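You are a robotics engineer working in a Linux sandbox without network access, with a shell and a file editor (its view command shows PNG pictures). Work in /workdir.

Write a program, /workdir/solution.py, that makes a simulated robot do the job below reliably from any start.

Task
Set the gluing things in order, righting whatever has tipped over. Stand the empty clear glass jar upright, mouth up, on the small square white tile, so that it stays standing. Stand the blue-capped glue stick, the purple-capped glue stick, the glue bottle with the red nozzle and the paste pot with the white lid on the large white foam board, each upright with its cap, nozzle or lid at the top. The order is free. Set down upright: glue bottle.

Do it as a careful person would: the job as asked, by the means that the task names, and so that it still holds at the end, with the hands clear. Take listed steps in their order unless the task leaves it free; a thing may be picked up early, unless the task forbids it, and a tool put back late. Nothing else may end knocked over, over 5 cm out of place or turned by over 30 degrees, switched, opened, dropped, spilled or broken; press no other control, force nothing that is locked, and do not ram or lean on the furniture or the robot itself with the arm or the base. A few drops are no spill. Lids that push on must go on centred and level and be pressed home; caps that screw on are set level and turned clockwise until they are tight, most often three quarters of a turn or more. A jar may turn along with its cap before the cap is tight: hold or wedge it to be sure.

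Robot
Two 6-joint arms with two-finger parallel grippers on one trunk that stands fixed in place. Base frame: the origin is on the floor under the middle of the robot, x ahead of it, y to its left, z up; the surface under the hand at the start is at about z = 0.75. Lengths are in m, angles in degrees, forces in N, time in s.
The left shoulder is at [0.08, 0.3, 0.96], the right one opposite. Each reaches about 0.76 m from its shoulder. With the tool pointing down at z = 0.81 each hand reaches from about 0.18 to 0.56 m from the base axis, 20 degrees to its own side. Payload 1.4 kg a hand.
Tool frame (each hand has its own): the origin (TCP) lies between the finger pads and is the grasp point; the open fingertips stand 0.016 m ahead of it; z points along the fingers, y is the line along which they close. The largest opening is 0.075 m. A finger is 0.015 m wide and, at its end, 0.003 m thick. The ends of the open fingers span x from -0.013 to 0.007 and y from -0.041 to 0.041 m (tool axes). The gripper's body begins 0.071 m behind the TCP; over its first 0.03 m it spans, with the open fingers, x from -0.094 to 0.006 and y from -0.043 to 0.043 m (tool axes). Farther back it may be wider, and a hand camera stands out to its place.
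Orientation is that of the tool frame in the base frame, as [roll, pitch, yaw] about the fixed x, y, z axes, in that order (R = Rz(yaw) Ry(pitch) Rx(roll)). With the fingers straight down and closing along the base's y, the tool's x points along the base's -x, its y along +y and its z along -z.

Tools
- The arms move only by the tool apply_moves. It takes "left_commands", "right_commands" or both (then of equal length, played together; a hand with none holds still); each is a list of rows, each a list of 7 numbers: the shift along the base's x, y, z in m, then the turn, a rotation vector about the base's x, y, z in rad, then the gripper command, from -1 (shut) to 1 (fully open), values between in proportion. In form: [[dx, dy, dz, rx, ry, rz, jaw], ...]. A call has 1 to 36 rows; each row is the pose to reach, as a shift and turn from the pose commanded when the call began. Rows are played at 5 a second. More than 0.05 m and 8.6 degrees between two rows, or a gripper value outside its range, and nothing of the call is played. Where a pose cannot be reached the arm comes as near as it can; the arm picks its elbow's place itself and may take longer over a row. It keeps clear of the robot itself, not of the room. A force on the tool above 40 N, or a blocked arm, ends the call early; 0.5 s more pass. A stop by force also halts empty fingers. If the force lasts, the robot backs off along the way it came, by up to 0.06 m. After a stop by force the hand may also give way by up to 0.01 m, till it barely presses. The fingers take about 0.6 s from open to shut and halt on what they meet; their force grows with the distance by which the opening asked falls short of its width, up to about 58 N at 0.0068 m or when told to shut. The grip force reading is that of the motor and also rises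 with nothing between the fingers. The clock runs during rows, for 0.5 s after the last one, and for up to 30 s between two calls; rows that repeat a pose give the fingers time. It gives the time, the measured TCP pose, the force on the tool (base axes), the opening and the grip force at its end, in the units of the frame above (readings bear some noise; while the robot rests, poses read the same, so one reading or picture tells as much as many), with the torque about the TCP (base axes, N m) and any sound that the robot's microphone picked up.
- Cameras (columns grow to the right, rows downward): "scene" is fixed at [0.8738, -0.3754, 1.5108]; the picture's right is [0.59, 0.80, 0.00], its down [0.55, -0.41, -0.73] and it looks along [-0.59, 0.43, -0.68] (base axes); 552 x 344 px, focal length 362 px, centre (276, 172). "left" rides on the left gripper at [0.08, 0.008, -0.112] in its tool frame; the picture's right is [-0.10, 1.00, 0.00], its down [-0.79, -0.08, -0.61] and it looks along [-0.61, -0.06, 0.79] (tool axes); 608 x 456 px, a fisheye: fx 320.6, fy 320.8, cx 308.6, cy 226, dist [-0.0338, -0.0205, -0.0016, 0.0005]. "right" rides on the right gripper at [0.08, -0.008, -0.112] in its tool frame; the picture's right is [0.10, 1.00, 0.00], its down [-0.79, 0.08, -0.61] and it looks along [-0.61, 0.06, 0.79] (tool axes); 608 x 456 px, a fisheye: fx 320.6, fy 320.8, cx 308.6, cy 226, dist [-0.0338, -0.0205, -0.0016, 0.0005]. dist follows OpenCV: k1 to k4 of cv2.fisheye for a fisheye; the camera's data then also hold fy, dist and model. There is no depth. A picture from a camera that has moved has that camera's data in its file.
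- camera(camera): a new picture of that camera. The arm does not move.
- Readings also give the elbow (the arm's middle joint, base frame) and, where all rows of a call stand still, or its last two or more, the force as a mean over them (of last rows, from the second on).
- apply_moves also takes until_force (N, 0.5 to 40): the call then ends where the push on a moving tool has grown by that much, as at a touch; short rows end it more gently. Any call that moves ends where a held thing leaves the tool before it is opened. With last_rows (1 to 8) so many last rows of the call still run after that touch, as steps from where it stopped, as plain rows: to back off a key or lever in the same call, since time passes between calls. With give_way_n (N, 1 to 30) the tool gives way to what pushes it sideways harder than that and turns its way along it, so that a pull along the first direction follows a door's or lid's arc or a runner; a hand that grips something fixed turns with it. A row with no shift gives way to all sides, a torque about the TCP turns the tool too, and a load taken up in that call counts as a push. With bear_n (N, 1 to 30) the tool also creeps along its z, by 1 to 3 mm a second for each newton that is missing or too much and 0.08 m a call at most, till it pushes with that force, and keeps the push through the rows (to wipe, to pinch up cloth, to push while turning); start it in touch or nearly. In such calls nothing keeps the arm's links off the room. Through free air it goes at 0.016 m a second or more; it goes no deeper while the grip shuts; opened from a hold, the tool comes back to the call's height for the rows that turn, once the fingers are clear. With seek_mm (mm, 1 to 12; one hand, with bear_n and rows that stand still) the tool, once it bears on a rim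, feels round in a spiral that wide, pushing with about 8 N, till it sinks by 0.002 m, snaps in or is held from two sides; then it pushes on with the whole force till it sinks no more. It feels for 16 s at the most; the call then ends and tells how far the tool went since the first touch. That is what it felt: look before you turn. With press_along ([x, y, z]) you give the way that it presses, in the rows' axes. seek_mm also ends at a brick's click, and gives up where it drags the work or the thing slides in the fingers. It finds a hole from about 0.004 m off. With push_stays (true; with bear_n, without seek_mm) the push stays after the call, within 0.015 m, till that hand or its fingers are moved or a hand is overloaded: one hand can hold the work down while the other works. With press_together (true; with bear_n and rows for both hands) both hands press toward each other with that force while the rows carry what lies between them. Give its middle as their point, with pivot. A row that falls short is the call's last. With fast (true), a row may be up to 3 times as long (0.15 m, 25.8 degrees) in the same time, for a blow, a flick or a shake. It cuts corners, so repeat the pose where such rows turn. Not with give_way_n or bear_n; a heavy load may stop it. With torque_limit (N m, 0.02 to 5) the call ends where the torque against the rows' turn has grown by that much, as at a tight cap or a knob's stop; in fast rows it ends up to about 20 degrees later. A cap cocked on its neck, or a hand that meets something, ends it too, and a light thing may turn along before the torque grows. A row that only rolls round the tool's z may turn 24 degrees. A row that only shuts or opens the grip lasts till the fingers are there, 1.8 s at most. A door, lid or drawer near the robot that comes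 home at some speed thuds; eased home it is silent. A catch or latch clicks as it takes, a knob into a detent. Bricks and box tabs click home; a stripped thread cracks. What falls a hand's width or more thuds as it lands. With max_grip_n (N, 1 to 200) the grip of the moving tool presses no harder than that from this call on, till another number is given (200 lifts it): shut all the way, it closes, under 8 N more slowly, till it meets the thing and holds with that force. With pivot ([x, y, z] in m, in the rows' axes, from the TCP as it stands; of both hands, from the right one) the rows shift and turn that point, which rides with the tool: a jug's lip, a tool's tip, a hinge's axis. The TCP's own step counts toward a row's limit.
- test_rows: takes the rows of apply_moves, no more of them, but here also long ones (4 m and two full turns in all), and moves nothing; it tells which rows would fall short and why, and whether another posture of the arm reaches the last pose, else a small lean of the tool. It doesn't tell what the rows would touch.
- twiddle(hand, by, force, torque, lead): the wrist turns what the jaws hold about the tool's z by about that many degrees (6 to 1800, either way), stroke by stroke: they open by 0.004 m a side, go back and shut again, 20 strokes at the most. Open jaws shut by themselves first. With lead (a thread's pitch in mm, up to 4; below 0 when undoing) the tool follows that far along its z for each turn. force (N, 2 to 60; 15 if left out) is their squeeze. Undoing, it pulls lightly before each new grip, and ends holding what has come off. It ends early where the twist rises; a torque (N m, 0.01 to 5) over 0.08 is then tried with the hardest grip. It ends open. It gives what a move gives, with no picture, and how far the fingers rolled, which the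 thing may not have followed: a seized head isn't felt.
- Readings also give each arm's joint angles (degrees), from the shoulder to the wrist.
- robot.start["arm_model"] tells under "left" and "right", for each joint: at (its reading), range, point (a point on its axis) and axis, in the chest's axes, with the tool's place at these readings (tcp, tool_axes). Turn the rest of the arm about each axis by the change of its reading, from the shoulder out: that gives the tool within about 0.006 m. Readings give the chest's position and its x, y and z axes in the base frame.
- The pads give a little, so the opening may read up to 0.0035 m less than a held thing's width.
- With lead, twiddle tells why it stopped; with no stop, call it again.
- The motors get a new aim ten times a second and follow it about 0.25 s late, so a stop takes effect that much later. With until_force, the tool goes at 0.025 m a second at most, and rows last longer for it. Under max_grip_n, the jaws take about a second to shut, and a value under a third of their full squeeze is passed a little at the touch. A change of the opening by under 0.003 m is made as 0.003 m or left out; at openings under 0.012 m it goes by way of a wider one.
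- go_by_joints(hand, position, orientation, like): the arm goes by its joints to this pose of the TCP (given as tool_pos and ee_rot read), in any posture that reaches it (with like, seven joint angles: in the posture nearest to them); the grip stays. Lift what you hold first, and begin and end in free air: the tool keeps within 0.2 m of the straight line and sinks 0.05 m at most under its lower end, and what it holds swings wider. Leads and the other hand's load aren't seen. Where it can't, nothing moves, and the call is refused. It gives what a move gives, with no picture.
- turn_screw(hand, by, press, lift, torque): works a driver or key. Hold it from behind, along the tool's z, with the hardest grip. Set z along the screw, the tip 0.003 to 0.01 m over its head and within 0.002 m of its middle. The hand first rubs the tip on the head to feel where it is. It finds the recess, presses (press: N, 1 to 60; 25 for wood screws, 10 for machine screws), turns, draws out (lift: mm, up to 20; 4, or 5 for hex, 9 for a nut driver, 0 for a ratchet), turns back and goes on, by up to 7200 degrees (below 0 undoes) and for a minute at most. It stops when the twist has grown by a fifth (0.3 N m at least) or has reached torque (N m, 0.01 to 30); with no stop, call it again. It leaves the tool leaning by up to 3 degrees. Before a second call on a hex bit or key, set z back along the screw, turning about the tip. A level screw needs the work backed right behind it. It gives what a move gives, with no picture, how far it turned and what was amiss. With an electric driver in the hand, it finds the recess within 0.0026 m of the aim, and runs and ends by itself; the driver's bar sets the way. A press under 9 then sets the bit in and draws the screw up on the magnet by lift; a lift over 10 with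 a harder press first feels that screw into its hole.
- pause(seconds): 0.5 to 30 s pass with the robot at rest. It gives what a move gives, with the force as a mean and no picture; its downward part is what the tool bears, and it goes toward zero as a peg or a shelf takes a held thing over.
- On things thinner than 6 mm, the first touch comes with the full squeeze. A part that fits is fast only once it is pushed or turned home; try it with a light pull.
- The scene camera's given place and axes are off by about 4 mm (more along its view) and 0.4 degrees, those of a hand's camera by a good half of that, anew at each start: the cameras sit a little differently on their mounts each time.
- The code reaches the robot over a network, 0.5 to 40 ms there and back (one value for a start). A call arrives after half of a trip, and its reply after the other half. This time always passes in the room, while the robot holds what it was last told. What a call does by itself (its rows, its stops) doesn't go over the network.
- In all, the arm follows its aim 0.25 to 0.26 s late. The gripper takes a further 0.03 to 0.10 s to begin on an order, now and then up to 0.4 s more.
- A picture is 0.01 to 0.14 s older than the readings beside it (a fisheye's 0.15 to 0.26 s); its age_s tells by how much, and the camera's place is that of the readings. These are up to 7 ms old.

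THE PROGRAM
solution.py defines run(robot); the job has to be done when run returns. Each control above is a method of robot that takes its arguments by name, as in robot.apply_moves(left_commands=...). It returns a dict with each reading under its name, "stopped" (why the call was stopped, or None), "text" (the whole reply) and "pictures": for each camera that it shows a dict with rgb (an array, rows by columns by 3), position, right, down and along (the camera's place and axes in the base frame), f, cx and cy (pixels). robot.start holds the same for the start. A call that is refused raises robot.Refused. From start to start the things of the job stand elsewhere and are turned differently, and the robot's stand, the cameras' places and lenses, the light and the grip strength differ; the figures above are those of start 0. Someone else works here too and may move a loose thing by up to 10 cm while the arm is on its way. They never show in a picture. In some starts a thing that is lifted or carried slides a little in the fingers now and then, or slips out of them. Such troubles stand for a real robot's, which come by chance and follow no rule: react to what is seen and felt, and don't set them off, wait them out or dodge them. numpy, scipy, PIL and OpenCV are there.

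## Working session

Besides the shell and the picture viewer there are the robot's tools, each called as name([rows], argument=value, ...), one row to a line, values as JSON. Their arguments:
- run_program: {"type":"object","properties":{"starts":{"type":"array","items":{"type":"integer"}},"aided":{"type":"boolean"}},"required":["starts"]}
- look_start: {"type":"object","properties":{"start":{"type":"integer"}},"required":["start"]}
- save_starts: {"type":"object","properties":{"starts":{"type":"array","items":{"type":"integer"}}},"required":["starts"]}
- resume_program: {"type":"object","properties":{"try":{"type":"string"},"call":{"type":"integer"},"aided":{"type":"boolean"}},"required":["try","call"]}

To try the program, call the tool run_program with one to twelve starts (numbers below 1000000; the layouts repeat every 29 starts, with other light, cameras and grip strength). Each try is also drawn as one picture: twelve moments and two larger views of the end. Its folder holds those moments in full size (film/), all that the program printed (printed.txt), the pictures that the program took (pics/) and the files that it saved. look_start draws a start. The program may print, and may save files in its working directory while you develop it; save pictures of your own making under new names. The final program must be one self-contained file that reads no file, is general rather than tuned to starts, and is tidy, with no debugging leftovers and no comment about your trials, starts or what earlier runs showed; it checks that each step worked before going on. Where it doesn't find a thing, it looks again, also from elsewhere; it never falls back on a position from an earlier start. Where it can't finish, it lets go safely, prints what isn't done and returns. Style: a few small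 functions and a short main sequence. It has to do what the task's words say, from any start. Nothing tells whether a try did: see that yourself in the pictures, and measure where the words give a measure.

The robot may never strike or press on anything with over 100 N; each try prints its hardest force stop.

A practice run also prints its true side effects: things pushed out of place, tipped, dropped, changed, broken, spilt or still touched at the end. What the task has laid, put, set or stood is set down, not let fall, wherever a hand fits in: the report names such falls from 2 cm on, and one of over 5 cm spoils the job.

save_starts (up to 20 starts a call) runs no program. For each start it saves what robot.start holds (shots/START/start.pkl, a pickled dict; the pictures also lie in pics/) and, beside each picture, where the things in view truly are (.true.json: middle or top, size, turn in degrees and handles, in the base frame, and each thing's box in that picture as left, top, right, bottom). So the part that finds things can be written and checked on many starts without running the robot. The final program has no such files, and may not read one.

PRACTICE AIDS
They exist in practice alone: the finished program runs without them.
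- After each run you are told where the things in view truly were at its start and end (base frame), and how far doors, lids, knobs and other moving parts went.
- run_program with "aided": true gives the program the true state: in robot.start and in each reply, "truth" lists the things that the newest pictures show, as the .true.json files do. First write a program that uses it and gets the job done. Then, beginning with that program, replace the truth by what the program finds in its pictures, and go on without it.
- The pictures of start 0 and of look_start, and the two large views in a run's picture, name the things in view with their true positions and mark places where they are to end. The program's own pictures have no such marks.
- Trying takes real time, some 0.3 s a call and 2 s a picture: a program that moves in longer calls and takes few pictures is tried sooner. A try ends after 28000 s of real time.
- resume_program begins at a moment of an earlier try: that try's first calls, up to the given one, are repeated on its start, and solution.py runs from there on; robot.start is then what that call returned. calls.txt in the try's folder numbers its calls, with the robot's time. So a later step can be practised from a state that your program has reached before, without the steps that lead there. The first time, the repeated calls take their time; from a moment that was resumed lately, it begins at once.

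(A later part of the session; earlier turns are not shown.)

```bash
cd /workdir/dev && cat p1_geometry.py
```

```text
"""Stand the glass jar on the tile and the four glue things on the foam board.

A pose is (x, y, z, heading, tilt): the frame is turned by tilt about y, then by heading
about z. A thing's origin is the middle of its foot, so tilt 0 is upright. A hand that
points straight down has tilt pi.
"""
from collections import namedtuple

import cv2
import numpy as np
from scipy.ndimage import map_coordinates
from scipy.spatial.transform import Rotation

TABLE = 0.75
UP = np.array([0.0, 0.0, 1.0])
DEG = np.pi / 180
RNG = np.random.default_rng(0)


class Trouble(Exception):
    """A step did not work as planned."""


# ---------------------------------------------------------------- things

# A part is a frustum about the thing's z. `rims` tells which of its ends show as edges.
Part = namedtuple("Part", "low high foot head colour rims flat power", defaults=((1, 1), 1, 2))
SHAPES = {
    "board": [Part(0.005, 0.005, 0.12, 0.12, "white", flat=0.17 / 0.24, power=60)],
    "tile": [Part(0.006, 0.006, 0.035, 0.035, "white", power=60)],
    "bottle": [Part(0.134, 0.148, 0.014, 0.014, "red"),
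               Part(0.150, 0.175, 0.006, 0.003, "red", (0, 1)),
               Part(0.098, 0.134, 0.033, 0.014, "solid", (0, 0), 0.72, 2.4),
               Part(0.002, 0.098, 0.033, 0.033, "solid", (1, 0), 0.64, 3)],
    "blue stick": [Part(0.054, 0.083, 0.0105, 0.0105, "blue"),
                   Part(0.0, 0.054, 0.010, 0.010, "solid", (1, 0))],
    "purple stick": [Part(0.054, 0.083, 0.0105, 0.0105, "purple"),
                     Part(0.0, 0.054, 0.010, 0.010, "solid", (1, 0))],
    "paint pot": [Part(0.041, 0.053, 0.024, 0.024, "green"),
                  Part(0.001, 0.037, 0.026, 0.026, "solid", (1, 0))],
    "paste pot": [Part(0.053, 0.053, 0.024, 0.024, "white"),
                  Part(0.041, 0.053, 0.024, 0.024, "solid", (0, 0)),
                  Part(0.001, 0.037, 0.026, 0.026, "solid", (1, 0))],
    "jar": [Part(0.001, 0.073, 0.033, 0.033, "glass", (1, 0)),
            Part(0.075, 0.088, 0.030, 0.030, "glass", (0, 1))],
}
SUPPORTS = ("board", "tile")

# Where a thing goes, and how it may be gripped when upright and when lying. A grip tells the
# distance from the foot, how far the axis lies beyond the TCP, and the width between the fingers.
Grip = namedtuple("Grip", "height depth width")
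Job = namedtuple("Job", "support spot upright lying")
JOBS = {
    "blue stick": Job("board", (0.035, -0.075), [Grip(0.043, 0, 0.020)], [Grip(0.045, 0.012, 0.020)]),
    "purple stick": Job("board", (0.035, -0.005), [Grip(0.043, 0, 0.020)], [Grip(0.045, 0.012, 0.020)]),
    "paste pot": Job("board", (-0.035, -0.01), [Grip(0.028, 0, 0.052)], [Grip(0.028, 0, 0.052)]),
    "bottle": Job("board", (0.0, 0.07), [Grip(0.150, 0, 0.028)], [Grip(0.075, 0.006, 0.066)]),
    "jar": Job("tile", (0, 0), [Grip(0.055, 0, 0.066)], [Grip(0.05, 0, 0.066), Grip(0.02, 0.005, 0.066)]),
}


def unit(v):
    return v / (np.linalg.norm(v, axis=-1, keepdims=True) + 1e-12)


def dot(a, b):
    return (a * b).sum(-1)


def wrap(angle):
    return (angle + np.pi) % (2 * np.pi) - np.pi


def grid(*values):
    """All combinations of the values, one a row."""
    return np.stack(np.meshgrid(*values, indexing="ij"), -1).reshape(-1, len(values)).astype(float)


def frame(pose):
    """The axes of poses, as matrix columns."""
    ch, sh = np.cos(pose[..., 3]), np.sin(pose[..., 3])
    ct, st = np.cos(pose[..., 4]), np.sin(pose[..., 4])
    rows = [ch * ct, -sh, ch * st, sh * ct, ch, sh * st, -st, 0 * st, ct]
    return np.stack(rows, -1).reshape(pose.shape[:-1] + (3, 3))


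def to_world(pose, points):
    return pose[..., None, :3] + points @ frame(pose).swapaxes(-1, -2)


def shifted(pose, along=0.0, up=0.0):
    """Poses moved along their own z and upward."""
    moved = np.array(pose)
    moved[..., :3] += along * frame(pose)[..., 2] + up * UP
    return moved


def carried(pose, old, new):
    """Where a pose goes that rides on a frame of the same heading as this moves from old to new."""
    place = new[:3] + frame(new) @ frame(old).T @ (pose[:3] - old[:3])
    return np.r_[place, pose[3:] + wrap(new[3:] - old[3:])]


def stride(steps):
    """The length of changes of pose, a radian counting as 0.35 m."""
    return np.linalg.norm(steps * [1, 1, 1, 0.35, 0.35], axis=-1)


def is_upright(pose):
    return abs(wrap(pose[4])) < 15 * DEG


def distance_to(name, pose, points):
    """Signed distance from points to a thing, each part taken as round."""
    local = (points - pose[:3]) @ frame(pose)
    radial, z, nearest = np.hypot(local[..., 0], local[..., 1]), local[..., 2], np.inf
    for part in SHAPES[name]:
        out = radial - np.interp(z, [part.low, part.high], [part.foot, part.head])
        over = np.maximum(part.low - z, z - part.high)
        gap = np.hypot(out.clip(0), over.clip(0)) + np.maximum(out, over).clip(None, 0)
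        nearest = np.minimum(nearest, gap)
    return nearest


def ring(part, end, angles):
    """Points on a part's foot (end 0) or head (end 1)."""
    c, s = np.cos(angles), np.sin(angles)
    radius = (part.foot, part.head)[end] * (abs(c) ** part.power + abs(s) ** part.power) ** (-1 / part.power)
    return np.stack([radius * c * part.flat, radius * s, 0 * c + (part.low, part.high)[end]], -1)


def skin(name):
    """A few points on a thing's surface, in its own frame."""
    angles = np.arange(16) * np.pi / 8
    return np.vstack([ring(part, end, angles) for part in SHAPES[name] for end in (0, 1)])


# ---------------------------------------------------------------- arms

UPPER_ARM, FOREARM = 0.264, 0.2522
FRICTION = np.array([0.2, 0.5, 0.35, 0.25, 0.38, 0.28]) * DEG       # how far each joint trails its command
CAMERA = np.array([0.08, 0.0, -0.112])
FINGERTIPS = np.array([[0.0057, -0.0395, 0.016], [0.0057, 0.0395, 0.016]])
# The open hand as balls (x, y, z, radius) in the tool frame.
FINGER = np.array([[2, 39.5, 12, 5], [-8, 39.5, 12, 5], [0, 42, -3, 7], [-16, 42, -3, 7],
                   [-2, 46, -20, 9], [-26, 46, -20, 9], [-4, 50, -40, 12], [-26, 50, -40, 12],
                   [-48, 50, -44, 12], [-4, 50, -60, 12], [-32, 50, -60, 12], [-60, 50, -58, 12],
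                   [-86, 50, -58, 12]]) / 1000
PALM = np.vstack([grid([-12, -44, -76], [-25, 0, 25], [-72], [17]),
                  grid([-44], [0], [-100, -133, -166], [35]),
                  grid([5, 30, 55], [0], [-115], [12]), [[88, 0, -120, 24]]]) / 1000
HAND = np.vstack([PALM, FINGER, FINGER * [1, -1, 1, 1]])


def linkage(sign, tcp, axes):
    """The six joints' places and axes at tool poses, and the angle left to the nearest limit."""
    tool_x, tool_z = axes[..., 0], axes[..., 2]
    wrist = tcp - 0.0436 * tool_x - 0.1665 * tool_z
    base = np.array([0.06, 0.3 * sign, 0.96]) + 0 * wrist
    out = unit((wrist - base) * [1, 1, 0])
    across = np.cross(UP, out)
    link = unit(tool_z - dot(tool_z, across)[..., None] * across)
    hinge = np.cross(link, across)
    shoulder, knuckle = base + 0.02 * out, wrist - 0.074 * link
    span = knuckle - shoulder
    cosine = (dot(span, span) - UPPER_ARM ** 2 - FOREARM ** 2) / (2 * UPPER_ARM * FOREARM)
    bend = np.arccos(cosine.clip(-1, 1))
    lean = (np.arctan2(dot(span, out), span[..., 2])
            - np.arctan2(FOREARM * np.sin(bend), UPPER_ARM + FOREARM * np.cos(bend)))
    elbow = shoulder + UPPER_ARM * (np.sin(lean)[..., None] * out + np.cos(lean)[..., None] * UP)
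    nod = wrap(np.arctan2(dot(link, out), link[..., 2]) - lean - bend - 13.8 * DEG)
    swing = np.arcsin(dot(tool_z, across).clip(-1, 1))
    roll = np.arccos(dot(hinge, -tool_x).clip(-1, 1))
    slack = np.min([bend - 15 * DEG, 155 * DEG - bend, lean + 60 * DEG, 88 * DEG - abs(nod),
                    75 * DEG - abs(swing), 118 * DEG - roll, out[..., 0] + 0.1], axis=0)
    places = np.stack([base, shoulder, elbow, knuckle, wrist, wrist], -2)
    return places, np.stack([UP + 0 * out, across, across, across, hinge, tool_z], -2), slack


def joint_slopes(sign, tcp, axes, point):
    """How a point on the tool shifts, and the tool turns, with each joint (a column each)."""
    places, joint_axes, _ = linkage(sign, tcp, axes)
    return np.c_[np.cross(joint_axes, point - places), joint_axes].T


def change(old, new):
    """The shift and the turn from one (place, axes) to another."""
    return np.r_[new[0] - old[0], Rotation.from_matrix(new[1] @ old[1].T).as_rotvec()]


def changed(tool, step):
    return tool[0] + step[:3], Rotation.from_rotvec(step[3:]).as_matrix() @ tool[1]


def arm_balls(sign, poses):
    """Centres and radii of balls that cover hand, wrist and forearm."""
    places, axes, _ = linkage(sign, poses[..., :3], frame(poses))
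    elbow, knuckle, wrist = places[..., 2, :], places[..., 3, :], places[..., 4, :]
    links = [wrist + 0.045 * axes[..., 4, :]] + [knuckle + u * (elbow - knuckle) for u in (0, 0.2, 0.4, 0.6)]
    centres = np.concatenate([to_world(poses, HAND[:, :3]), np.stack(links, -2)], -2)
    return centres, np.r_[HAND[:, 3], [0.048] * len(links)]


class Arm:
    """One arm, moved in true poses.

    `offsets` holds what its joint readings are off by, `lead` how far each joint's command is ahead of it.
    """

    def __init__(self, robot, side):
        self.robot, self.side, self.sign = robot, side, 1 if side == "left" else -1
        self.offsets, self.lead, self.jaw = np.zeros(6), np.zeros(6), 1.0
        self.note(robot.start)
        self.camera = (robot.start["pictures"][side]["position"] - self.tool[0]) @ self.tool[1]

    def note(self, reply):
        axes = Rotation.from_euler("xyz", reply[self.side + "_ee_rot"], degrees=True).as_matrix()
        self.tool = np.array(reply[self.side + "_tool_pos"]), axes
        self.opening = reply[self.side + "_opening"]

    def corrected(self, tcp, axes):
        """The tool's true place and axes for read ones."""
        places, joint_axes, _ = linkage(self.sign, tcp, axes)
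        for place, axis, offset in zip(places[::-1], joint_axes[::-1], self.offsets[::-1]):
            turn = Rotation.from_rotvec(offset * axis).as_matrix()
            tcp, axes = place + turn @ (tcp - place), turn @ axes
        return tcp, axes

    def as_read(self, pose):
        """What the readings will say when the hand is truly at a pose."""
        tool = wanted = pose[:3], frame(pose)
        for _ in range(3):
            tool = changed(tool, change(self.corrected(*tool), wanted))
        return tool

    @property
    def pose(self):
        tcp, axes = self.corrected(*self.tool)
        heading = np.arctan2(-axes[0, 1], axes[1, 1])
        ahead = axes[0, 2] * np.cos(heading) + axes[1, 2] * np.sin(heading)
        return np.r_[tcp, heading, np.arctan2(ahead, axes[2, 2]) % (2 * np.pi)]

    def play(self, steps, **options):
        rows = [[*map(float, step), self.jaw] for step in steps]
        reply = self.robot.apply_moves(**{self.side + "_commands": rows}, **options)
        self.note(reply)
        return reply["stopped"]

    def pass_through(self, poses, **options):
        """One call with a row for each pose, each joint led by what friction holds it back."""
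        tool, steps = self.tool, []
        commanded = changed(tool, joint_slopes(self.sign, *tool, tool[0]) @ self.lead)
        for pose in poses:
            last, tool = tool, self.as_read(pose)
            slopes = joint_slopes(self.sign, *tool, tool[0])
            self.lead = (self.lead + 3 * np.linalg.solve(slopes, change(last, tool))).clip(-FRICTION, FRICTION)
            steps.append(change(commanded, changed(tool, slopes @ self.lead)))
        stopped = self.play(steps, **options)
        self.lead = (self.lead + np.linalg.solve(slopes, change(self.tool, tool))).clip(-FRICTION, FRICTION)
        if stopped:
            raise Trouble(stopped)

    def follow(self, way, speed, **options):
        """Go along a row of poses, easing in and out."""
        covered = np.r_[0, np.cumsum(stride(np.diff(way, axis=0)))]
        count = int(7.5 * covered[-1] / speed) + 2
        eased = covered[-1] * (1 - np.cos(np.linspace(0, np.pi, count + 1)[1:])) / 2
        poses = np.column_stack([np.interp(eased, covered, values) for values in way.T])
        for some in np.array_split(poses, (count + 35) // 36):
            self.pass_through(some, **options)

    def move(self, goal, speed=0.05, **options):
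        self.follow(np.array([self.pose, goal]), speed, **options)

    def settle(self, goal, tolerance=0.0015):
        """Take out what is left between the hand and a pose."""
        for _ in range(5):
            miss = np.linalg.norm(change(self.tool, self.as_read(goal)) * [1, 1, 1, 0.1, 0.1, 0.1])
            trace("settle", miss * 1e3)
            if miss > 0.02:
                raise Trouble("the hand fell short of its pose")
            if miss < tolerance:
                return
            self.pass_through([goal, goal])

    def set_jaw(self, value, **options):
        self.jaw = value
        self.play(np.zeros((5, 6)), **options)

    @property
    def holding(self):
        return self.jaw < 0 and self.opening > 0.008
```

```bash
cd /workdir/dev && cat p2_vision.py
```

```text
# ---------------------------------------------------------------- pictures

COLOURS = ("white", "solid", "glass", "red", "purple", "blue", "green")
HUES = {"red": -1, "purple": 60, "blue": 133, "green": -142}
PLACE_SPREAD = [0.1, 0.1, 1e-5, 0.3, 1e-5]      # a thing at rest is free only in x, y and heading
EDGE = 1.5          # pixels on either side of an edge at which colours are compared


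def ramp(value, low, high):
    return ((value - low) / (high - low)).clip(0, 1)


def colour_maps(rgb, table_pixels):
    """For each of COLOURS, how much each pixel looks like it. The table's wood sets the balance."""
    logs = np.log(cv2.GaussianBlur(rgb.astype(np.float32), (0, 0), 0.8) + 4)
    tones = np.dstack([logs[..., 0] - logs[..., 1], logs[..., 2] - logs[..., 1], logs[..., 1]])
    wood = tones[table_pixels]
    warmth = wood[:, 0] - wood[:, 1]
    wood = wood[(warmth > 0.2) & (warmth < 0.6) & (wood[:, 2] > 4.2)]
    red, blue, light = np.moveaxis(tones - np.median(wood, 0), -1, 0)
    pale, green = (blue - red) / 0.45, -(red + 0.8 * blue)
    chroma = np.hypot(red + 0.21, blue - 0.24)
    hue = np.arctan2(blue - 0.24, red + 0.21)
    not_wood = np.maximum(ramp(pale, 0.1, 0.9), ramp(abs(green), 0.12, 0.4))
    maps = {"white": ramp(pale.clip(0, 1) + 1.5 * light.clip(-0.3, 0.5), 0, 1.6) * ramp(chroma, 0.6, 0.35),
            "solid": not_wood * (0.7 + 0.6 * ramp(light, 0.45, -0.25)),
            "glass": green.clip(-0.03, 0.1) / 0.07 - light.clip(-0.5, 0.4)}
    foreign = (abs(green - 0.04) > 0.16) | (abs(pale - 0.3) > 1.1) | (light < -1.1)
    maps["glass"][cv2.dilate(cv2.medianBlur(foreign.astype(np.uint8), 3), np.ones((5, 5))) > 0] = np.nan
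    for name, angle in HUES.items():
        maps[name] = ramp(abs(wrap(hue - angle * DEG)), 38 * DEG, 20 * DEG) * ramp(chroma, 0.15, 0.65)
    return np.stack([maps[name] for name in COLOURS]).astype(np.float32)


class View:
    """A picture, from an arm's camera or (arm None) from the scene camera."""

    def __init__(self, picture, arm, arms):
        self.arm, self.dist = arm, picture.get("dist")
        self.focal = np.array([picture["f"], picture.get("fy", picture["f"])])
        self.centre = np.array([picture["cx"], picture["cy"]])
        axes = Rotation.from_matrix(np.array([picture[k] for k in ("right", "down", "along")]).T)
        self.given = self.eye, self.axes = np.array(picture["position"]), axes.as_matrix()
        self.tool = arm.tool if arm else None
        self.brightness = cv2.GaussianBlur(picture["rgb"].max(2), (0, 0), 0.7)
        self.robot = self.robot_mask(picture["rgb"].shape[:2], arms)
        spots = self.project(grid(np.arange(0.25, 0.8, 0.01), np.arange(-0.6, 0.6, 0.01), [TABLE]))
        spots = spots[((spots > 0) & (spots < self.robot.shape[::-1])).all(1)].astype(int)
        self.maps = colour_maps(picture["rgb"], (spots[:, 1], spots[:, 0]))
        self.place(np.zeros(6))

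    def robot_mask(self, size, arms):
        """The pixels that show the robot itself or lie outside a fisheye's circle."""
        mask = np.zeros(size, np.uint8)
        if self.arm:
            mask[np.hypot(*(np.indices(size)[::-1] - self.centre[:, None, None])) > 308] = 1
            edge = np.array([[7, 0, 17], [7, 4, 17], [-13, 0, 17], [7, 25, -45], [7, 25, -71], [7, 0, -71],
                             [-35, 0, -20], [-97, 0, -47]]) / 1000 + [0, self.arm.opening / 2, 0]
            palm = grid([-0.097, 0.007], [-0.05, 0, 0.05], [-0.052, -0.1])
            for piece in (edge, edge * [1, -1, 1], palm):
                corners = self.project(self.tool[0] + piece @ self.tool[1].T).astype(np.int32)
                cv2.fillConvexPoly(mask, cv2.convexHull(corners), 1)
            return cv2.dilate(mask, np.ones((11, 11)))
        for arm in arms:
            centres, radii = arm_balls(arm.sign, arm.pose)
            sizes = (radii + 0.01) * self.focal[0] / np.linalg.norm(centres - self.eye, axis=1)
            for (u, v), size in zip(self.project(centres).astype(int).tolist(), sizes):
                cv2.circle(mask, (u, v), int(size), 1, -1)
        return mask

    def place(self, error):
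        """Put the camera where it truly was, given the arm's errors and its own shift and turn."""
        self.error, (eye, axes) = error, self.given
        if self.arm:
            tcp, tool_axes = self.arm.corrected(*self.tool)
            eye, axes = tcp + tool_axes @ self.arm.camera, tool_axes @ self.tool[1].T @ axes
            self.slopes = joint_slopes(self.arm.sign, *self.tool, eye)
        self.eye, self.axes = changed((eye, axes), error)

    def project(self, points):
        local = (points - self.eye) @ self.axes
        if self.dist is None:
            return local[..., :2] / local[..., 2:].clip(0.01) * self.focal + self.centre
        off_axis = np.hypot(local[..., 0], local[..., 1]) + 1e-9
        angle = np.arctan2(off_axis, local[..., 2]).clip(0, 1.4)
        bent = angle * np.polyval([*self.dist[::-1], 1], angle ** 2)
        return local[..., :2] * (bent / off_axis)[..., None] * self.focal + self.centre

    def covering(self, things, but=None):
        """This view, from now on without the pixels that show the robot or these things."""
        mask = np.zeros_like(self.robot)
        for name, pose in things.items():
            if name not in SUPPORTS + ("jar", but):
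                for points in np.split(skin(name), len(SHAPES[name])):
                    corners = self.project(to_world(pose, points)).round().astype(np.int32)
                    cv2.fillConvexPoly(mask, cv2.convexHull(corners), 1)
        self.blind = np.where(cv2.dilate(mask, np.ones((5, 5))) | self.robot, np.float32("nan"), np.float32(0))
        return self

    def sample(self, colour, points):
        """A colour map's values at points in space; NaN where the picture doesn't show them."""
        pixels = self.project(points)
        return map_coordinates(self.maps[COLOURS.index(colour)] + self.blind, [pixels[..., 1], pixels[..., 0]],
                               order=1, cval=np.nan)

    def shows(self, points):
        return np.isfinite(self.sample("white", points))


def outline(part, poses, eye, count=48):
    """A part's outline seen from the eye: points, outward directions, and the length each stands for.

    Hidden points have length 0; the inner half of a glass's mouth has a negative one.
    """
    count *= 2 if part.power > 9 else 1
    angles = (np.arange(count) + 0.5) * 2 * np.pi / count
    foot, head = ring(part, 0, angles), ring(part, 1, angles)
    along = (ring(part, 0, angles + 1e-3) - foot) * 2e3 * np.pi / count
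    axes = frame(poses)
    eye = np.einsum("nji,nj->ni", axes, eye - poses[:, :3])[:, None]
    facing = dot(eye - foot, np.cross(along, head - foot + 1e-6 * UP)) > 0
    points, tangents, lengths = [], [], []
    skip = 2 if part.foot > 0.02 else 4
    for end, rim in enumerate((foot, head)):
        if part.rims[end]:
            shown = 1.0 * (facing != ((eye[..., 2] > part.high) if end else (eye[..., 2] < part.low)))
            if end and part.colour == "glass":
                shown = 2 * shown - 1
            if part.low == part.high:
                shown *= eye[..., 2] > part.high
            points.append(rim[::skip] + 0 * eye)
            tangents.append(along[::skip] * skip + 0 * eye)
            lengths.append(shown[:, ::skip])
    turning = np.diff(facing.astype(int), prepend=facing[:, -1:])
    steps = int(np.ceil((part.high - part.low) * count / 0.3))
    for k in (turning.argmax(1), turning.argmin(1)) if steps else ():
        side = (head - foot)[k][:, None]
        points.append(foot[k][:, None] + (np.arange(steps)[:, None] + 0.5) / steps * side)
        tangents.append(np.repeat(side / steps, steps, 1))
        lengths.append(np.repeat(turning.any(1, keepdims=True), steps, 1))
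    points, tangents, lengths = (np.concatenate(v, 1) for v in (points, tangents, lengths))
    outward = np.cross(tangents, unit(points - eye))
    lengths = lengths * np.linalg.norm(outward, axis=-1)
    outward = unit(outward) * np.sign(dot(outward, points - (part.low + part.high) / 2 * UP))[..., None]
    return to_world(poses, points), outward @ axes.swapaxes(1, 2), lengths


def find_edges(view, name, pose, reach):
    """Search `reach` pixels across a thing's outline for its edges.

    Each row tells that a point of the thing (3 numbers) should lie in a plane through the
    camera (its normal in the camera's axes, 3 numbers), with what weight, and its part's number.
    """
    offsets = np.arange(-reach - EDGE, reach + EDGE + 0.1, 0.5)
    span, rows = int(4 * EDGE), []
    for number, part in enumerate(SHAPES[name]):
        points, outward, lengths = (v[0] for v in outline(part, pose[None], view.eye))
        pixel = np.linalg.norm(points - view.eye, axis=1, keepdims=True) / view.focal[0]
        across = view.sample(part.colour, points[:, None] + (outward * pixel)[:, None] * offsets[:, None])
        contrast = np.nan_to_num(across[:, :-span] - across[:, span:]) * np.sign(lengths)[:, None]
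        at = offsets[:-span] + EDGE
        best = (contrast * (1 - 0.3 * (at / reach) ** 2)).argmax(1)
        strength = contrast[np.arange(len(best)), best]
        peak = (contrast - 0.6 * strength[:, None]).clip(0) * (abs(at - at[best, None]) <= 2)
        miss = (peak @ at / (peak.sum(1) + 1e-9))[:, None]
        weights = ramp(strength, 0.05, 0.4) * np.sqrt((abs(lengths) / pixel[:, 0] / 4).clip(0, 1))
        weights *= np.isfinite(across[:, len(offsets) // 2]) * (0.5 if part.colour == "solid" else 1)
        normals = (outward - unit(points - view.eye) * miss / view.focal[0]) @ view.axes
        rows.append(np.c_[(points - pose[:3]) @ frame(pose), normals, weights, 0 * weights + number][weights > 0])
    return np.vstack(rows)


def edge_equations(view, edges, pose, reach, swell=np.zeros(4)):
    """Weighted rows: how each edge's miss changes with the camera's shift and turn (6 numbers), the
    thing's pose (5) and its parts' swell (4), and the miss itself in pixels. Stray edges count little."""
    points = to_world(pose, edges[:, :3])
    rays = points - view.eye
    push = edges[:, 3:6] @ view.axes.T * view.focal[0] / np.linalg.norm(rays, axis=1, keepdims=True)
    part = edges[:, 7:] == np.arange(4)
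    miss, lever = dot(push, rays) + part @ swell, np.cross(points - pose[:3], push)
    rows = np.c_[-push, np.cross(push, rays), push, lever[:, 2], lever @ frame(pose)[:, 1], part, miss]
    return rows * (edges[:, 6] / np.hypot(1, miss / max(reach / 5, 0.8)))[:, None]


def newton_step(slopes, misses, strayed, spread):
    """The change that best cuts the misses and keeps the unknowns within their spread."""
    return -np.linalg.solve(slopes.T @ slopes + np.diag(spread ** -2.0), slopes.T @ misses + strayed / spread ** 2)


def camera_shift(views):
    """How far a hand's camera sits off its given place, from where its views show the open fingertips."""
    view, brightness = views[0], np.percentile([view.brightness for view in views], 75, axis=0)
    tcp, axes = view.arm.corrected(*view.tool)
    expected, tips = view.project(tcp + FINGERTIPS @ axes.T), []
    for left, top in expected.round().astype(int) - 16:
        window = brightness[top:top + 33, left:left + 33]
        dark = window <= np.percentile(window, [5, 70]).mean()
        dark[-1] = True
        pieces = cv2.connectedComponents(dark.astype(np.uint8))[1]
        rows, columns = np.nonzero(pieces == pieces[-1, 0])
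        tips.append([left + columns[rows <= rows.min() + 3].mean(), top + rows.min()])
    slopes = [(view.project(tcp + (FINGERTIPS - step) @ axes.T) - expected).ravel() for step in np.eye(3) / 1000]
    return newton_step(1000 * np.transpose(slopes), (expected - tips).ravel(), np.zeros(3), np.full(3, 0.003))


def calibrate(views, arms, things, reaches):
    """Fit the joints' offsets, each view's own small error and the things' poses to all edges."""
    own = [[0.001] * 3 + [0.2 * DEG] * 3 if view.arm else [0.005] * 3 + [0.4 * DEG] * 3 for view in views]
    spread = np.concatenate([[2.5 * DEG] * 12, *own, PLACE_SPREAD * len(things)])
    first_thing = 12 + 6 * len(views)
    expected = np.concatenate([np.zeros(first_thing), *things.values()])
    x = np.concatenate([arm.offsets for arm in arms] + [view.error for view in views] + list(things.values()))
    drift = np.zeros((6, len(x)))       # the offsets leave the TCP within some millimetres of its reading
    for i, arm in enumerate(arms):
        middle = np.array([0.42, 0.2 * arm.sign, 0.82, 0, np.pi])
        drift[3 * i:, 6 * i:][:3, :6] = joint_slopes(arm.sign, middle[:3], frame(middle), middle[:3])[:3] / 0.004
    for view in views:
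        view.place(view.error)
    for reach in reaches:
        found = [(i, k, name, find_edges(view.covering(things, but=name), name, things[name], reach))
                 for i, view in enumerate(views) for k, name in enumerate(things)]
        for _ in range(4):
            slopes, misses = [drift], [drift @ x]
            for i, k, name, edges in found:
                rows = 0.5 * edge_equations(views[i], edges, things[name], reach)
                slope = np.zeros((len(rows), len(x)))
                slope[:, 12 + 6 * i:][:, :6] = rows[:, :6]
                slope[:, first_thing + 5 * k:][:, :5] = rows[:, 6:11]
                if views[i].arm:
                    slope[:, 6 * arms.index(views[i].arm):][:, :6] = rows[:, :6] @ views[i].slopes
                slopes.append(slope)
                misses.append(rows[:, -1])
            x = x + newton_step(np.vstack(slopes), np.concatenate(misses), x - expected, spread)
            arms[0].offsets, arms[1].offsets = x[:6], x[6:12]
            for view, error in zip(views, x[12:first_thing].reshape(-1, 6)):
                view.place(error)
            things.update(zip(things, x[first_thing:].reshape(-1, 5)))
```

```bash
cd /workdir/dev && cat p3_plan.py
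```

```text
# ---------------------------------------------------------------- planning

CELL = 0.01
CORNER = np.array([-0.1, -0.9])
CELLS = CORNER + CELL * grid(np.arange(120), np.arange(180)).reshape(120, 180, 2)
HOVER = 0.075       # how far the hand stands back from a thing before and after holding it
LIFT = 0.03         # how high a thing is carried
BLOCKED = 1000      # costs from here on mean that a pose can't be had


class World:
    """What is known of the table: the things' poses, and how high it is elsewhere."""

    def __init__(self):
        self.things = {}
        self.relief = np.full(CELLS.shape[:2], 0.93)

    def without(self, name):
        return {other: pose for other, pose in self.things.items() if other != name}

    def height(self, points):
        cell = np.round((points[..., :2] - CORNER) / CELL).astype(int).clip(0, np.array(self.relief.shape) - 1)
        return self.relief[cell[..., 0], cell[..., 1]]

    def depth_on(self, support, points):
        """How far inside a support's edge points lie."""
        part, pose = SHAPES[support][0], self.things[support]
        local = (points[..., :2] - pose[:2]) @ frame(pose)[:2, :2]
        return (part.foot * np.array([part.flat, 1]) - abs(local)).min(-1)

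    def floor(self, points):
        """The height of the table or support under points."""
        level = np.full(points.shape[:-1], TABLE)
        for support in SUPPORTS:
            if support in self.things:
                level[self.depth_on(support, points) > 0] = TABLE + SHAPES[support][0].high
        return level

    def gaps(self, points, radii, ignore=None):
        """Free space round balls; the ground is known better than the things, so it may be nearer."""
        gap = points[..., 2] - self.height(points) + 0.008
        for name, pose in self.without(ignore).items():
            if name not in SUPPORTS:
                gap = np.minimum(gap, distance_to(name, pose, points))
        return gap - radii


def awkwardness(gap, slack=1.0):
    """The cost of a pose with this much free space and this far from the joints' limits."""
    lack = (0.005 - gap).clip(0) / 0.02 + np.maximum(5 * DEG - slack, 0) / (20 * DEG)
    cost = 6 * np.exp(-gap.clip(0) / 0.01) + 2 * np.exp(-np.maximum(slack, 0) / (12 * DEG))
    return cost + BLOCKED * ((lack > 0) + lack)


def pose_cost(world, arm, poses, ignore=None):
    """Awkwardness of hand poses."""
    slack = linkage(arm.sign, poses[..., :3], frame(poses))[2]
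    gap = np.zeros_like(slack)
    gap[slack > 0] = world.gaps(*arm_balls(arm.sign, poses[slack > 0]), ignore).min(-1)
    return awkwardness(gap, slack)


def route(world, arm, goal, load=None):
    """Poses along a short, roomy curve to a goal. A load (name, points in the tool frame) stays low."""
    def costs(poses):
        cost = 1 + pose_cost(world, arm, poses, load and load[0])
        if load:
            points = to_world(poses, load[1])
            cost += awkwardness(world.gaps(points, 0, load[0]).min(-1))
            cost += 100 * (points[..., 2].min(-1) - TABLE)
        return cost

    u = np.linspace(0, 1, 40)[:, None]
    bezier = np.array([1, 3, 3, 1]) * u ** np.arange(4) * (1 - u) ** np.arange(3, -1, -1)
    spread = np.array([0.1, 0.1, 0.03, 0.4, 0.05] if load else [0.1, 0.1, 0.12, 0.5, 0.4])
    best = np.linspace(arm.pose, goal, 4)
    allowed = max(BLOCKED, 1.05 * costs(best[[0, 3]]).max())
    for attempt in range(25):
        knots = np.repeat(best[None], 40, 0)
        noise = RNG.normal(size=(39, 2, 5)) + RNG.normal(size=(39, 1, 5))
        knots[1:, 1:3] += RNG.random((39, 1, 1)) ** 2 * spread * noise
        knots[1:, 1:3, 2] = np.maximum(knots[1:, 1:3, 2], best[[0, 3], 2].min())
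        ways = bezier @ knots
        cost = costs(ways[:, 1:])
        choice = (cost * (stride(np.diff(ways, axis=1)) + 0.001)).sum(-1).argmin()
        best = knots[choice]
        if attempt >= 4 and cost[choice].max() < allowed:
            return ways[choice]
    raise Trouble("found no clear way")


def travel(world, arm, goal, load=None):
    arm.follow(route(world, arm, goal, load), 0.08 if load else 0.15)


TILTS = np.arange(0, 360, 5) * DEG      # the hand's tilt against that of the thing it holds
HEADINGS = np.arange(-165, 166, 15) * DEG


def alike(name, pose):
    """The poses, alike to the eye, in which a hand can hold a thing with level fingers."""
    if is_upright(pose) and name != "bottle":
        return grid(*pose[:3, None], HEADINGS, pose[4:])
    return np.array([[*pose[:3], wrap(pose[3]), pose[4]], [*pose[:3], wrap(pose[3] + np.pi), -pose[4]]])


def hand_for(poses, tilt, grip):
    """The hand's poses for holding a thing at poses."""
    hand = shifted(poses, grip.height)
    hand[..., 4] = (hand[..., 4] + tilt) % (2 * np.pi)
    return shifted(hand, -grip.depth)


def hold_costs(world, arms, name, poses, grip):
    """Cost of taking or leaving a thing at each of the poses, by arm and tilt: [pose, arm, tilt]."""
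    hands = hand_for(np.repeat(poses[:, None], len(TILTS), 1), TILTS, grip)
    pitch = np.pi - hands[..., 4]
    fits = (pitch > -45 * DEG) & (pitch < 75 * DEG) & (abs(hands[..., 3]) < 170 * DEG)
    foot = np.zeros(5)
    palm = to_world(hand_for(np.zeros((len(TILTS), 5)), TILTS, grip), PALM[:, :3])
    fits &= (distance_to(name, foot, palm) - PALM[:, 3]).min(-1) > 0.004
    costs = np.full((len(poses), len(arms), len(TILTS)), np.inf)
    for i, arm in enumerate(arms):
        stages = np.stack([hands[fits], shifted(hands[fits], -HOVER), shifted(hands[fits], up=LIFT)])
        cost = pose_cost(world, arm, stages, name)
        cost = cost.max(0) + 0.5 * cost.mean(0)
        costs[:, i][fits] = cost + 0.8 * (pitch[fits] - 20 * DEG) ** 2
    return costs


def roominess_cost(world, name, poses):
    """Cost of the room that a thing itself has at poses."""
    points = to_world(poses, skin(name))
    points[..., 2] = points[..., 2].clip(TABLE + 0.02)
    gap = world.gaps(points, 0, name).min(-1)
    return awkwardness(gap - 0.004)


def goal_poses(world, name):
    """Upright poses on a thing's support, and how far each is from the thing's own spot."""
    job = JOBS[name]
    support, part = world.things[job.support].copy(), SHAPES[job.support][0]
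    support[3] = wrap(2 * support[3]) / 2
    spots = np.zeros((1, 2))
    if job.support == "board":
        spots = np.vstack([job.spot, grid([-0.04, 0, 0.04], np.linspace(-0.075, 0.075, 5))])
    places = to_world(support, np.c_[spots, np.full(len(spots), part.high)])
    poses = np.vstack([grid(*place[:, None], HEADINGS, [0]) for place in places])
    away = np.repeat(np.linalg.norm(spots - job.spot, axis=1), len(HEADINGS))
    return poses, 15 * away + roominess_cost(world, name, poses)


def resting_poses(world, name):
    """Poses on the bare table, clear of everything, in which a thing can wait for a new grip."""
    pose, body = world.things[name], SHAPES[name][-1 if name == "bottle" else 0]
    upright = is_upright(pose)
    places = grid(np.arange(0.25, 0.6, 0.03), np.arange(-0.6, 0.6, 0.03), [TABLE], HEADINGS[::2], [0])
    if not upright:
        places[:, 2] += max(part.foot * part.flat for part in SHAPES[name])
        places = shifted(np.vstack([places + [0, 0, 0, 0, turn] for turn in (np.pi / 2, -np.pi / 2)]), -0.04)
    away = np.linalg.norm(places[:, :2] - pose[:2], axis=1)
    points = to_world(places, skin(name) * [1.8, 1.8, 1])
    bare = (world.height(points) < TABLE + 0.001).all(-1) & (away < 0.4)
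    return places[bare], 4 * away[bare] + roominess_cost(world, name, places[bare])


Plan = namedtuple("Plan", "cost name arm grip tilt source target final")


def plan_move(world, arms, name):
    """The best way to take a thing to its goal or, where one grip can't do that, part of the way."""
    source = alike(name, world.things[name])
    grips = JOBS[name].upright if is_upright(source[0]) else JOBS[name].lying
    goals, goal_cost = goal_poses(world, name)
    leave = hold_costs(world, arms, name, goals, grips[0]) + goal_cost[:, None, None]

    def best(grip, targets, costs, final):
        take = hold_costs(world, arms, name, source, grip)
        total = take.min(0) + costs + 3 * grips.index(grip)
        target, arm, tilt = np.unravel_index(total.argmin(), total.shape)
        return Plan(total.min(), name, arms[arm], grip, TILTS[tilt], source[take[:, arm, tilt].argmin()],
                    targets[target], final)

    plans = [best(grips[0], goals, leave, True)]
    if plans[0].cost > 12:
        rests, rest_cost = resting_poses(world, name)
        at_rest = hold_costs(world, arms, name, rests, grips[0])
        rest_cost += 4 + (at_rest + leave.min(0)).min((1, 2))
        fair = rest_cost < BLOCKED
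        rests, rest_cost = rests[fair], rest_cost[fair]
        for grip in grips:
            if len(rests) and plans[-1].cost > 12:
                costs = at_rest[fair] if grip is grips[0] else hold_costs(world, arms, name, rests, grip)
                plans.append(best(grip, rests, costs + rest_cost[:, None, None], False))
    return min(plans, key=lambda plan: plan.cost)


def lookouts(world, arm, point, count):
    """Up to `count` unlike hand poses from which the camera sees a point clear of the fingers."""
    choices = grid([0.25, 0.3, 0.36, 0.44, 0.52], HEADINGS, np.pi - np.arange(-20, 41, 10) * DEG)
    poses = np.c_[np.tile(point, (len(choices), 1)), choices[:, 1:]]
    sight = choices[:, :1] * [-np.sin(20 * DEG), 0, np.cos(20 * DEG)] + CAMERA
    poses[:, :3] = to_world(poses, -sight[:, None])[:, 0]
    cost, chosen = pose_cost(world, arm, shifted(poses, up=-0.015)) + 5 * choices[:, 0], []
    cost += pose_cost(world, arm, poses) + 0.5 * abs(poses[:, 4] - np.pi)
    while len(chosen) < count and cost.min() < BLOCKED:
        chosen.append(poses[cost.argmin()])
        apart = np.linalg.norm((poses - chosen[-1]) * [6, 6, 6, 1, 1.5], axis=1)
        cost = cost + 4 * np.exp(-apart ** 2)
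    return chosen
```

```bash
cd /workdir/dev && cat p4_find.py p5_job.py
```

```text
# ---------------------------------------------------------------- finding things

SWELL = 1.0


def likeness(views, name, poses, blur=0.0):
    """How well the views show a thing at each of the poses, if its edges may lie `blur` off.

    Also gives how many pixels of its outline are in view.
    """
    totals, shown = {}, {}
    for view in views:
        for part in SHAPES[name]:
            points, outward, lengths = outline(part, poses, view.eye, 16 if blur else 48)
            pixel = np.linalg.norm(points - view.eye, axis=-1) / view.focal[0]
            step = outward * (min(blur, 0.8 * part.foot) + EDGE * pixel)[..., None]
            inside, outside = view.sample(part.colour, np.stack([points - step, points + step]))
            lengths = lengths / pixel * view.shows(points)
            totals[part.colour] = totals.get(part.colour, 0) + np.nansum((inside - outside) * lengths, -1)
            shown[part.colour] = shown.get(part.colour, 0) + abs(lengths).sum(-1)
    scores = [totals[colour] / (shown[colour] + 20) for colour in totals]
    return (2 * scores[0] + scores[-1]) / 3, shown[SHAPES[name][0].colour]


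def refit(views, name, guess, reaches=(8, 4, 2), spread=PLACE_SPREAD):
    """Fit a pose to the edges near it; `spread` tells how far each of its numbers may be off.

    Each part may swell or shrink by a pixel or two, as blurred edges do.
    """
    x = expected = np.r_[guess, np.zeros(4)]
    for reach in reaches:
        found = [(view, find_edges(view, name, x[:5], reach)) for view in views]
        for _ in range(4):
            rows = np.vstack([edge_equations(view, edges, x[:5], reach, x[5:]) for view, edges in found])
            x = x + newton_step(rows[:, 6:-1], rows[:, -1], x - expected, np.r_[spread, [SWELL] * 4])
    return x[:5]


def lying_height(name):
    return max(part.foot * part.flat for part in SHAPES[name])


def candidates(world, views, name, centre, radius, lying):
    """Poses round a centre that put a thing's first part where its colour shows."""
    part = SHAPES[name][0]
    step, middle = np.clip(0.3 * part.foot, 0.005, 0.02), (part.low + part.high) / 2
    offsets = np.arange(-radius, radius, step)
    places = grid(centre[0] + offsets, centre[1] + offsets, [TABLE])
    places = places[(np.linalg.norm(places[:, :2] - centre[:2], axis=1) < radius) & within_reach(places)]
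    if name not in SUPPORTS:
        places[:, 2] = world.floor(places)
    elif name == "tile":
        places = places[world.depth_on("board", places) < -0.02]
    places[:, 2] += lying_height(name) if lying else middle
    around = grid([-1, 0, 1], [-1, 0, 1], [0]) * 0.4 * part.foot
    colour = np.array([view.sample(part.colour, places[:, None] + around) for view in views])
    colour = np.nansum(colour, (0, 2)) / (np.isfinite(colour).sum((0, 2)) + 4)
    places = places[np.argsort(-colour)[:150 if part.colour in HUES else 700]]
    turns = 360 if lying else {"board": 180, "bottle": 180, "tile": 90}.get(name, 1)
    poses = np.vstack([np.c_[places, np.tile([heading * DEG, lying * np.pi / 2], (len(places), 1))]
                       for heading in range(0, turns, 15)])
    return shifted(poses, -middle), step


def within_reach(points):
    return (points[..., 0] > 0.15) & (np.hypot(points[..., 0] - 0.06, abs(points[..., 1]) - 0.3) < 0.74)


def search(world, views, name, centre=(0.4, 0.0), radius=0.6):
    """The pose, upright or lying, in which the views show a thing best, and its likeness."""
    views = [view.covering(world.things, but=name) for view in views]
    found = []
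    for lying in (0,) if name in SUPPORTS else (0, 1):
        poses, step = candidates(world, views, name, np.array(centre), radius, lying)
        scores = np.concatenate([likeness(views, name, some, 0.7 * step)[0]
                                 for some in np.array_split(poses, len(poses) // 2000 + 1)])
        for _ in range(4):
            best = poses[scores.argmax()]
            found.append(refit(views, name, best))
            apart = np.linalg.norm(to_world(poses, skin(name)[::16]) - to_world(best, skin(name)[::16]), axis=-1)
            scores[apart.max(-1) < 0.03] = -np.inf
    if name == "jar":
        found += [refit(views, name, shifted(pose, 0.088) + [0, 0, 0, np.pi, 0]) for pose in found[4:]]
    scores = likeness(views, name, np.array(found))[0]
    return found[scores.argmax()], scores.max()


def map_table(world, views):
    """Mark where the views show bare wood or a support; anything else may be clutter."""
    points = np.dstack([CELLS, np.full(CELLS.shape[:2], TABLE)])
    clutter = np.array([view.covering({}).sample("solid", points) for view in views])
    bare = (clutter < 0.4).sum(0) > 0.3 * np.isfinite(clutter).sum(0)
    for name, pose in world.things.items():
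        bare |= world.depth_on(name, points) > -0.015 if name in SUPPORTS else distance_to(name, pose, points) < 0.04
    world.relief = np.where(cv2.erode(bare.astype(np.uint8), np.ones((3, 3))), world.floor(points), TABLE + 0.025)
    world.relief[(CELLS[..., 0] < 0.16) & (abs(CELLS[..., 1]) < 0.46)] = 0.88


# ---------------------------------------------------------------- the job

# The least likeness at which a thing counts as seen, in the order in which things are sought.
SEEN = {"board": 0.3, "bottle": 0.25, "blue stick": 0.2, "purple stick": 0.2, "tile": 0.3,
        "paste pot": 0.25, "paint pot": 0.3, "jar": 0.15}
GRIP_FORCE = 25
GUARD = 15          # the rise in force that stops the hand near a thing
STANDING = [0.01, 0.01, 0.002, 1e-5, 1e-5]
LYING = [0.01, 0.01, 0.002, 0.05, 1e-5]
HELD = [0.004, 0.004, 0.004, 1e-5, 0.1]


class Bench:
    """The robot with its two arms and what it knows of the table."""

    def __init__(self, robot):
        self.robot, self.world, self.scene_error = robot, World(), np.zeros(6)
        self.arms = [Arm(robot, "left"), Arm(robot, "right")]

    def look(self, arm=None):
        """A view from an arm's camera, or from the scene camera."""
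        reply = self.robot.pause(seconds=0.5)
        for each in self.arms:
            each.note(reply)
        camera = arm.side if arm else "scene"
        view = View(self.robot.camera(camera=camera)["pictures"][camera], arm, self.arms)
        if not arm:
            view.place(self.scene_error)
        return view

    def park(self, arm):
        goal = np.array([0.28, 0.56 * arm.sign, 1.02, 0.5 * arm.sign, 155 * DEG])
        if stride(goal - arm.pose) > 0.04:
            travel(self.world, arm, goal)

    def look_round(self, arm, aims):
        """Views from an arm's camera, high above all things: for each (point, count), that many of the point."""
        views, unknown = [], World()
        for point, count in aims:
            for pose in lookouts(unknown, arm, point, count):
                travel(unknown, arm, pose)
                views.append(self.look(arm))
        self.park(arm)
        return views

    def find(self, name, views, centre=(0.4, 0.0), radius=0.6):
        """Find a thing in the views; failing that, look again all over the table."""
        for again in range(3):
            if again:
                views, centre, radius = [self.look()], (0.4, 0.0), 0.6
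                for arm in self.arms:
                    views += self.look_round(arm, [(np.array([0.34 + 0.08 * again, y * arm.sign, TABLE]), 1)
                                                   for y in (0.05, 0.22, 0.4)])
            pose, score = search(self.world, views, name, centre, radius)
            trace("find", name, pose, score)
            if score > SEEN[name]:
                self.world.things[name] = pose
                return
        raise Trouble(f"the {name} was not found")

    def survey(self):
        """Look the table over with all cameras, calibrate the arms on the way, and find the things."""
        things = self.world.things
        for arm in self.arms:
            arm.move(arm.pose + [0, 0, 0.12, 0, -20 * DEG], 0.15)
            self.park(arm)
        views = [self.look()]
        self.find("board", views)
        for arm in self.arms:
            own = self.look_round(arm, [(things["board"][:3], 3), (np.array([0.48, 0.22 * arm.sign, TABLE]), 2)])
            arm.camera += camera_shift(own)
            views += own
        calibrate(views, self.arms, things, (40, 25, 12, 6, 3))
        for name in list(SEEN)[1:]:
            self.find(name, views)
        calibrate(views, self.arms, things, (6, 3, 2))
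        self.scene_error = views[0].error
        map_table(self.world, views)

    def review(self, points):
        """Look at some places anew from above, and find again whatever is no longer where it was."""
        for arm in self.arms:
            self.park(arm)
        views, things = [self.look()], self.world.things
        for arm in self.arms:
            views += self.look_round(arm, [(point, 2 + (point[1] * arm.sign > 0)) for point in points
                                           if point[1] * arm.sign > -0.15])
        for name in SEEN:
            seen = [view.covering(things, but=name) for view in views]
            pose = refit(seen, name, things[name], (4, 2))
            score = likeness(seen, name, pose[None])[0][0]
            trace("review", name, pose, score)
            if name in JOBS or score < SEEN[name]:
                self.find(name, views, things[name][:2], 0.2)

    def sight(self, arm, name, guess, spread):
        """A thing's pose as the hand's camera shows it from close by."""
        views = [self.look(arm).covering(self.world.things, but=name)]
        pose = refit(views, name, guess, (14, 7, 3), spread)
        score, shown = likeness(views, name, pose[None])
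        trace("sight", name, guess, pose, score, shown)
        return pose, score[0]

    def take(self, plan):
        """Go up to a thing, looking on the way, and grip it; gives its pose as it then stands."""
        arm, name, pose = plan.arm, plan.name, plan.source
        travel(self.world, arm, shifted(hand_for(pose, plan.tilt, plan.grip), -HOVER))
        self.look()
        for back in (HOVER / 2, 0, 0):
            pose, score = self.sight(arm, name, np.r_[pose[:2], plan.source[2], pose[3:]], STANDING if is_upright(pose) else LYING)
            if score < 0.6 * SEEN[name] or stride(pose - plan.source) > 0.035:
                raise Trouble(f"the {name} is no longer where it was")
            goal = shifted(hand_for(pose, plan.tilt, plan.grip), -back)
            if stride(goal - arm.pose) > 0.015:
                arm.move(goal, until_force=GUARD)
            arm.settle(goal)
        arm.set_jaw(-1.0, max_grip_n=GRIP_FORCE)
        trace("grip", name, arm.opening)
        if abs(arm.opening - plan.grip.width) > 0.006:
            raise Trouble(f"the fingers did not close on the {name}")
        across = frame(arm.pose)[:, 1]
        return pose + np.r_[across * dot(across, arm.pose[:3] - pose[:3]), 0, 0]

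    def set_down(self, arm, goal):
        """Lower the hand toward a pose in small steps till the thing in it stands, and let go."""
        arm.move(shifted(goal, up=0.008), 0.03, until_force=GUARD)
        stalled = 0
        while stalled < 2 and arm.pose[2] > goal[2] - 0.012:
            height = arm.pose[2]
            arm.pass_through([np.r_[goal[:2], height - 0.003, goal[3:]]] * 2)
            stalled = stalled + 1 if height - arm.pose[2] < 0.001 else 0
            trace("lower", (arm.pose - goal)[:3] * 1e3)
        self.let_go(arm)

    def let_go(self, arm):
        arm.set_jaw(1.0)
        arm.move(shifted(arm.pose, -HOVER, 0.005))

    def transfer(self, plan):
        """Take a thing, carry it just above the table and set it down."""
        arm, name = plan.arm, plan.name
        for other in self.arms:
            if other is not arm:
                self.park(other)
        pose = self.take(plan)
        hand = arm.pose
        load = name, (to_world(pose, skin(name)) - hand[:3]) @ frame(hand)
        arm.move(shifted(hand, up=LIFT))
        self.sight(arm, name, carried(pose, hand, arm.pose), HELD)
        above = carried(hand, pose, shifted(plan.target, up=LIFT))
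        travel(self.world, arm, above, load)
        arm.settle(above)
        self.look()
        self.sight(arm, name, carried(pose, hand, arm.pose), HELD)
        self.world.things[name] = plan.target
        self.set_down(arm, shifted(above, up=-LIFT))
        self.sight(arm, name, plan.target, STANDING if is_upright(plan.target) else LYING)

    def recover(self, plan):
        """After a trouble: let go safely, draw back, and look how things stand."""
        arm = plan.arm
        spot = np.r_[arm.pose[:2], TABLE]
        if arm.holding:
            self.set_down(arm, shifted(arm.pose, up=-LIFT))
        else:
            self.let_go(arm)
        arm.move(shifted(arm.pose, up=0.05))
        self.world.things[plan.name] = np.r_[spot[:2], self.world.things[plan.name][2:]]
        self.review([spot])

    def is_done(self, name):
        pose = self.world.things.get(name)
        return (pose is not None and is_upright(pose)
                and self.world.depth_on(JOBS[name].support, pose) > SHAPES[name][-1].foot - 0.008)


def run(robot):
    bench = Bench(robot)
    bench.survey()
    for _ in range(12):
        left = [name for name in JOBS if not bench.is_done(name)]
        if not left:
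            break
        plan = plan_move(bench.world, bench.arms, left[0])
        trace("plan", plan.name, plan.arm.side, plan.cost, hand_for(plan.source, plan.tilt, plan.grip), hand_for(plan.target, plan.tilt, plan.grip))
        try:
            bench.transfer(plan)
        except Trouble as trouble:
            print(trouble)
            trace("TROUBLE", trouble)
            bench.recover(plan)
    bench.review([bench.world.things[support][:3] for support in SUPPORTS])
    print("left:", [name for name in JOBS if not bench.is_done(name)])
```

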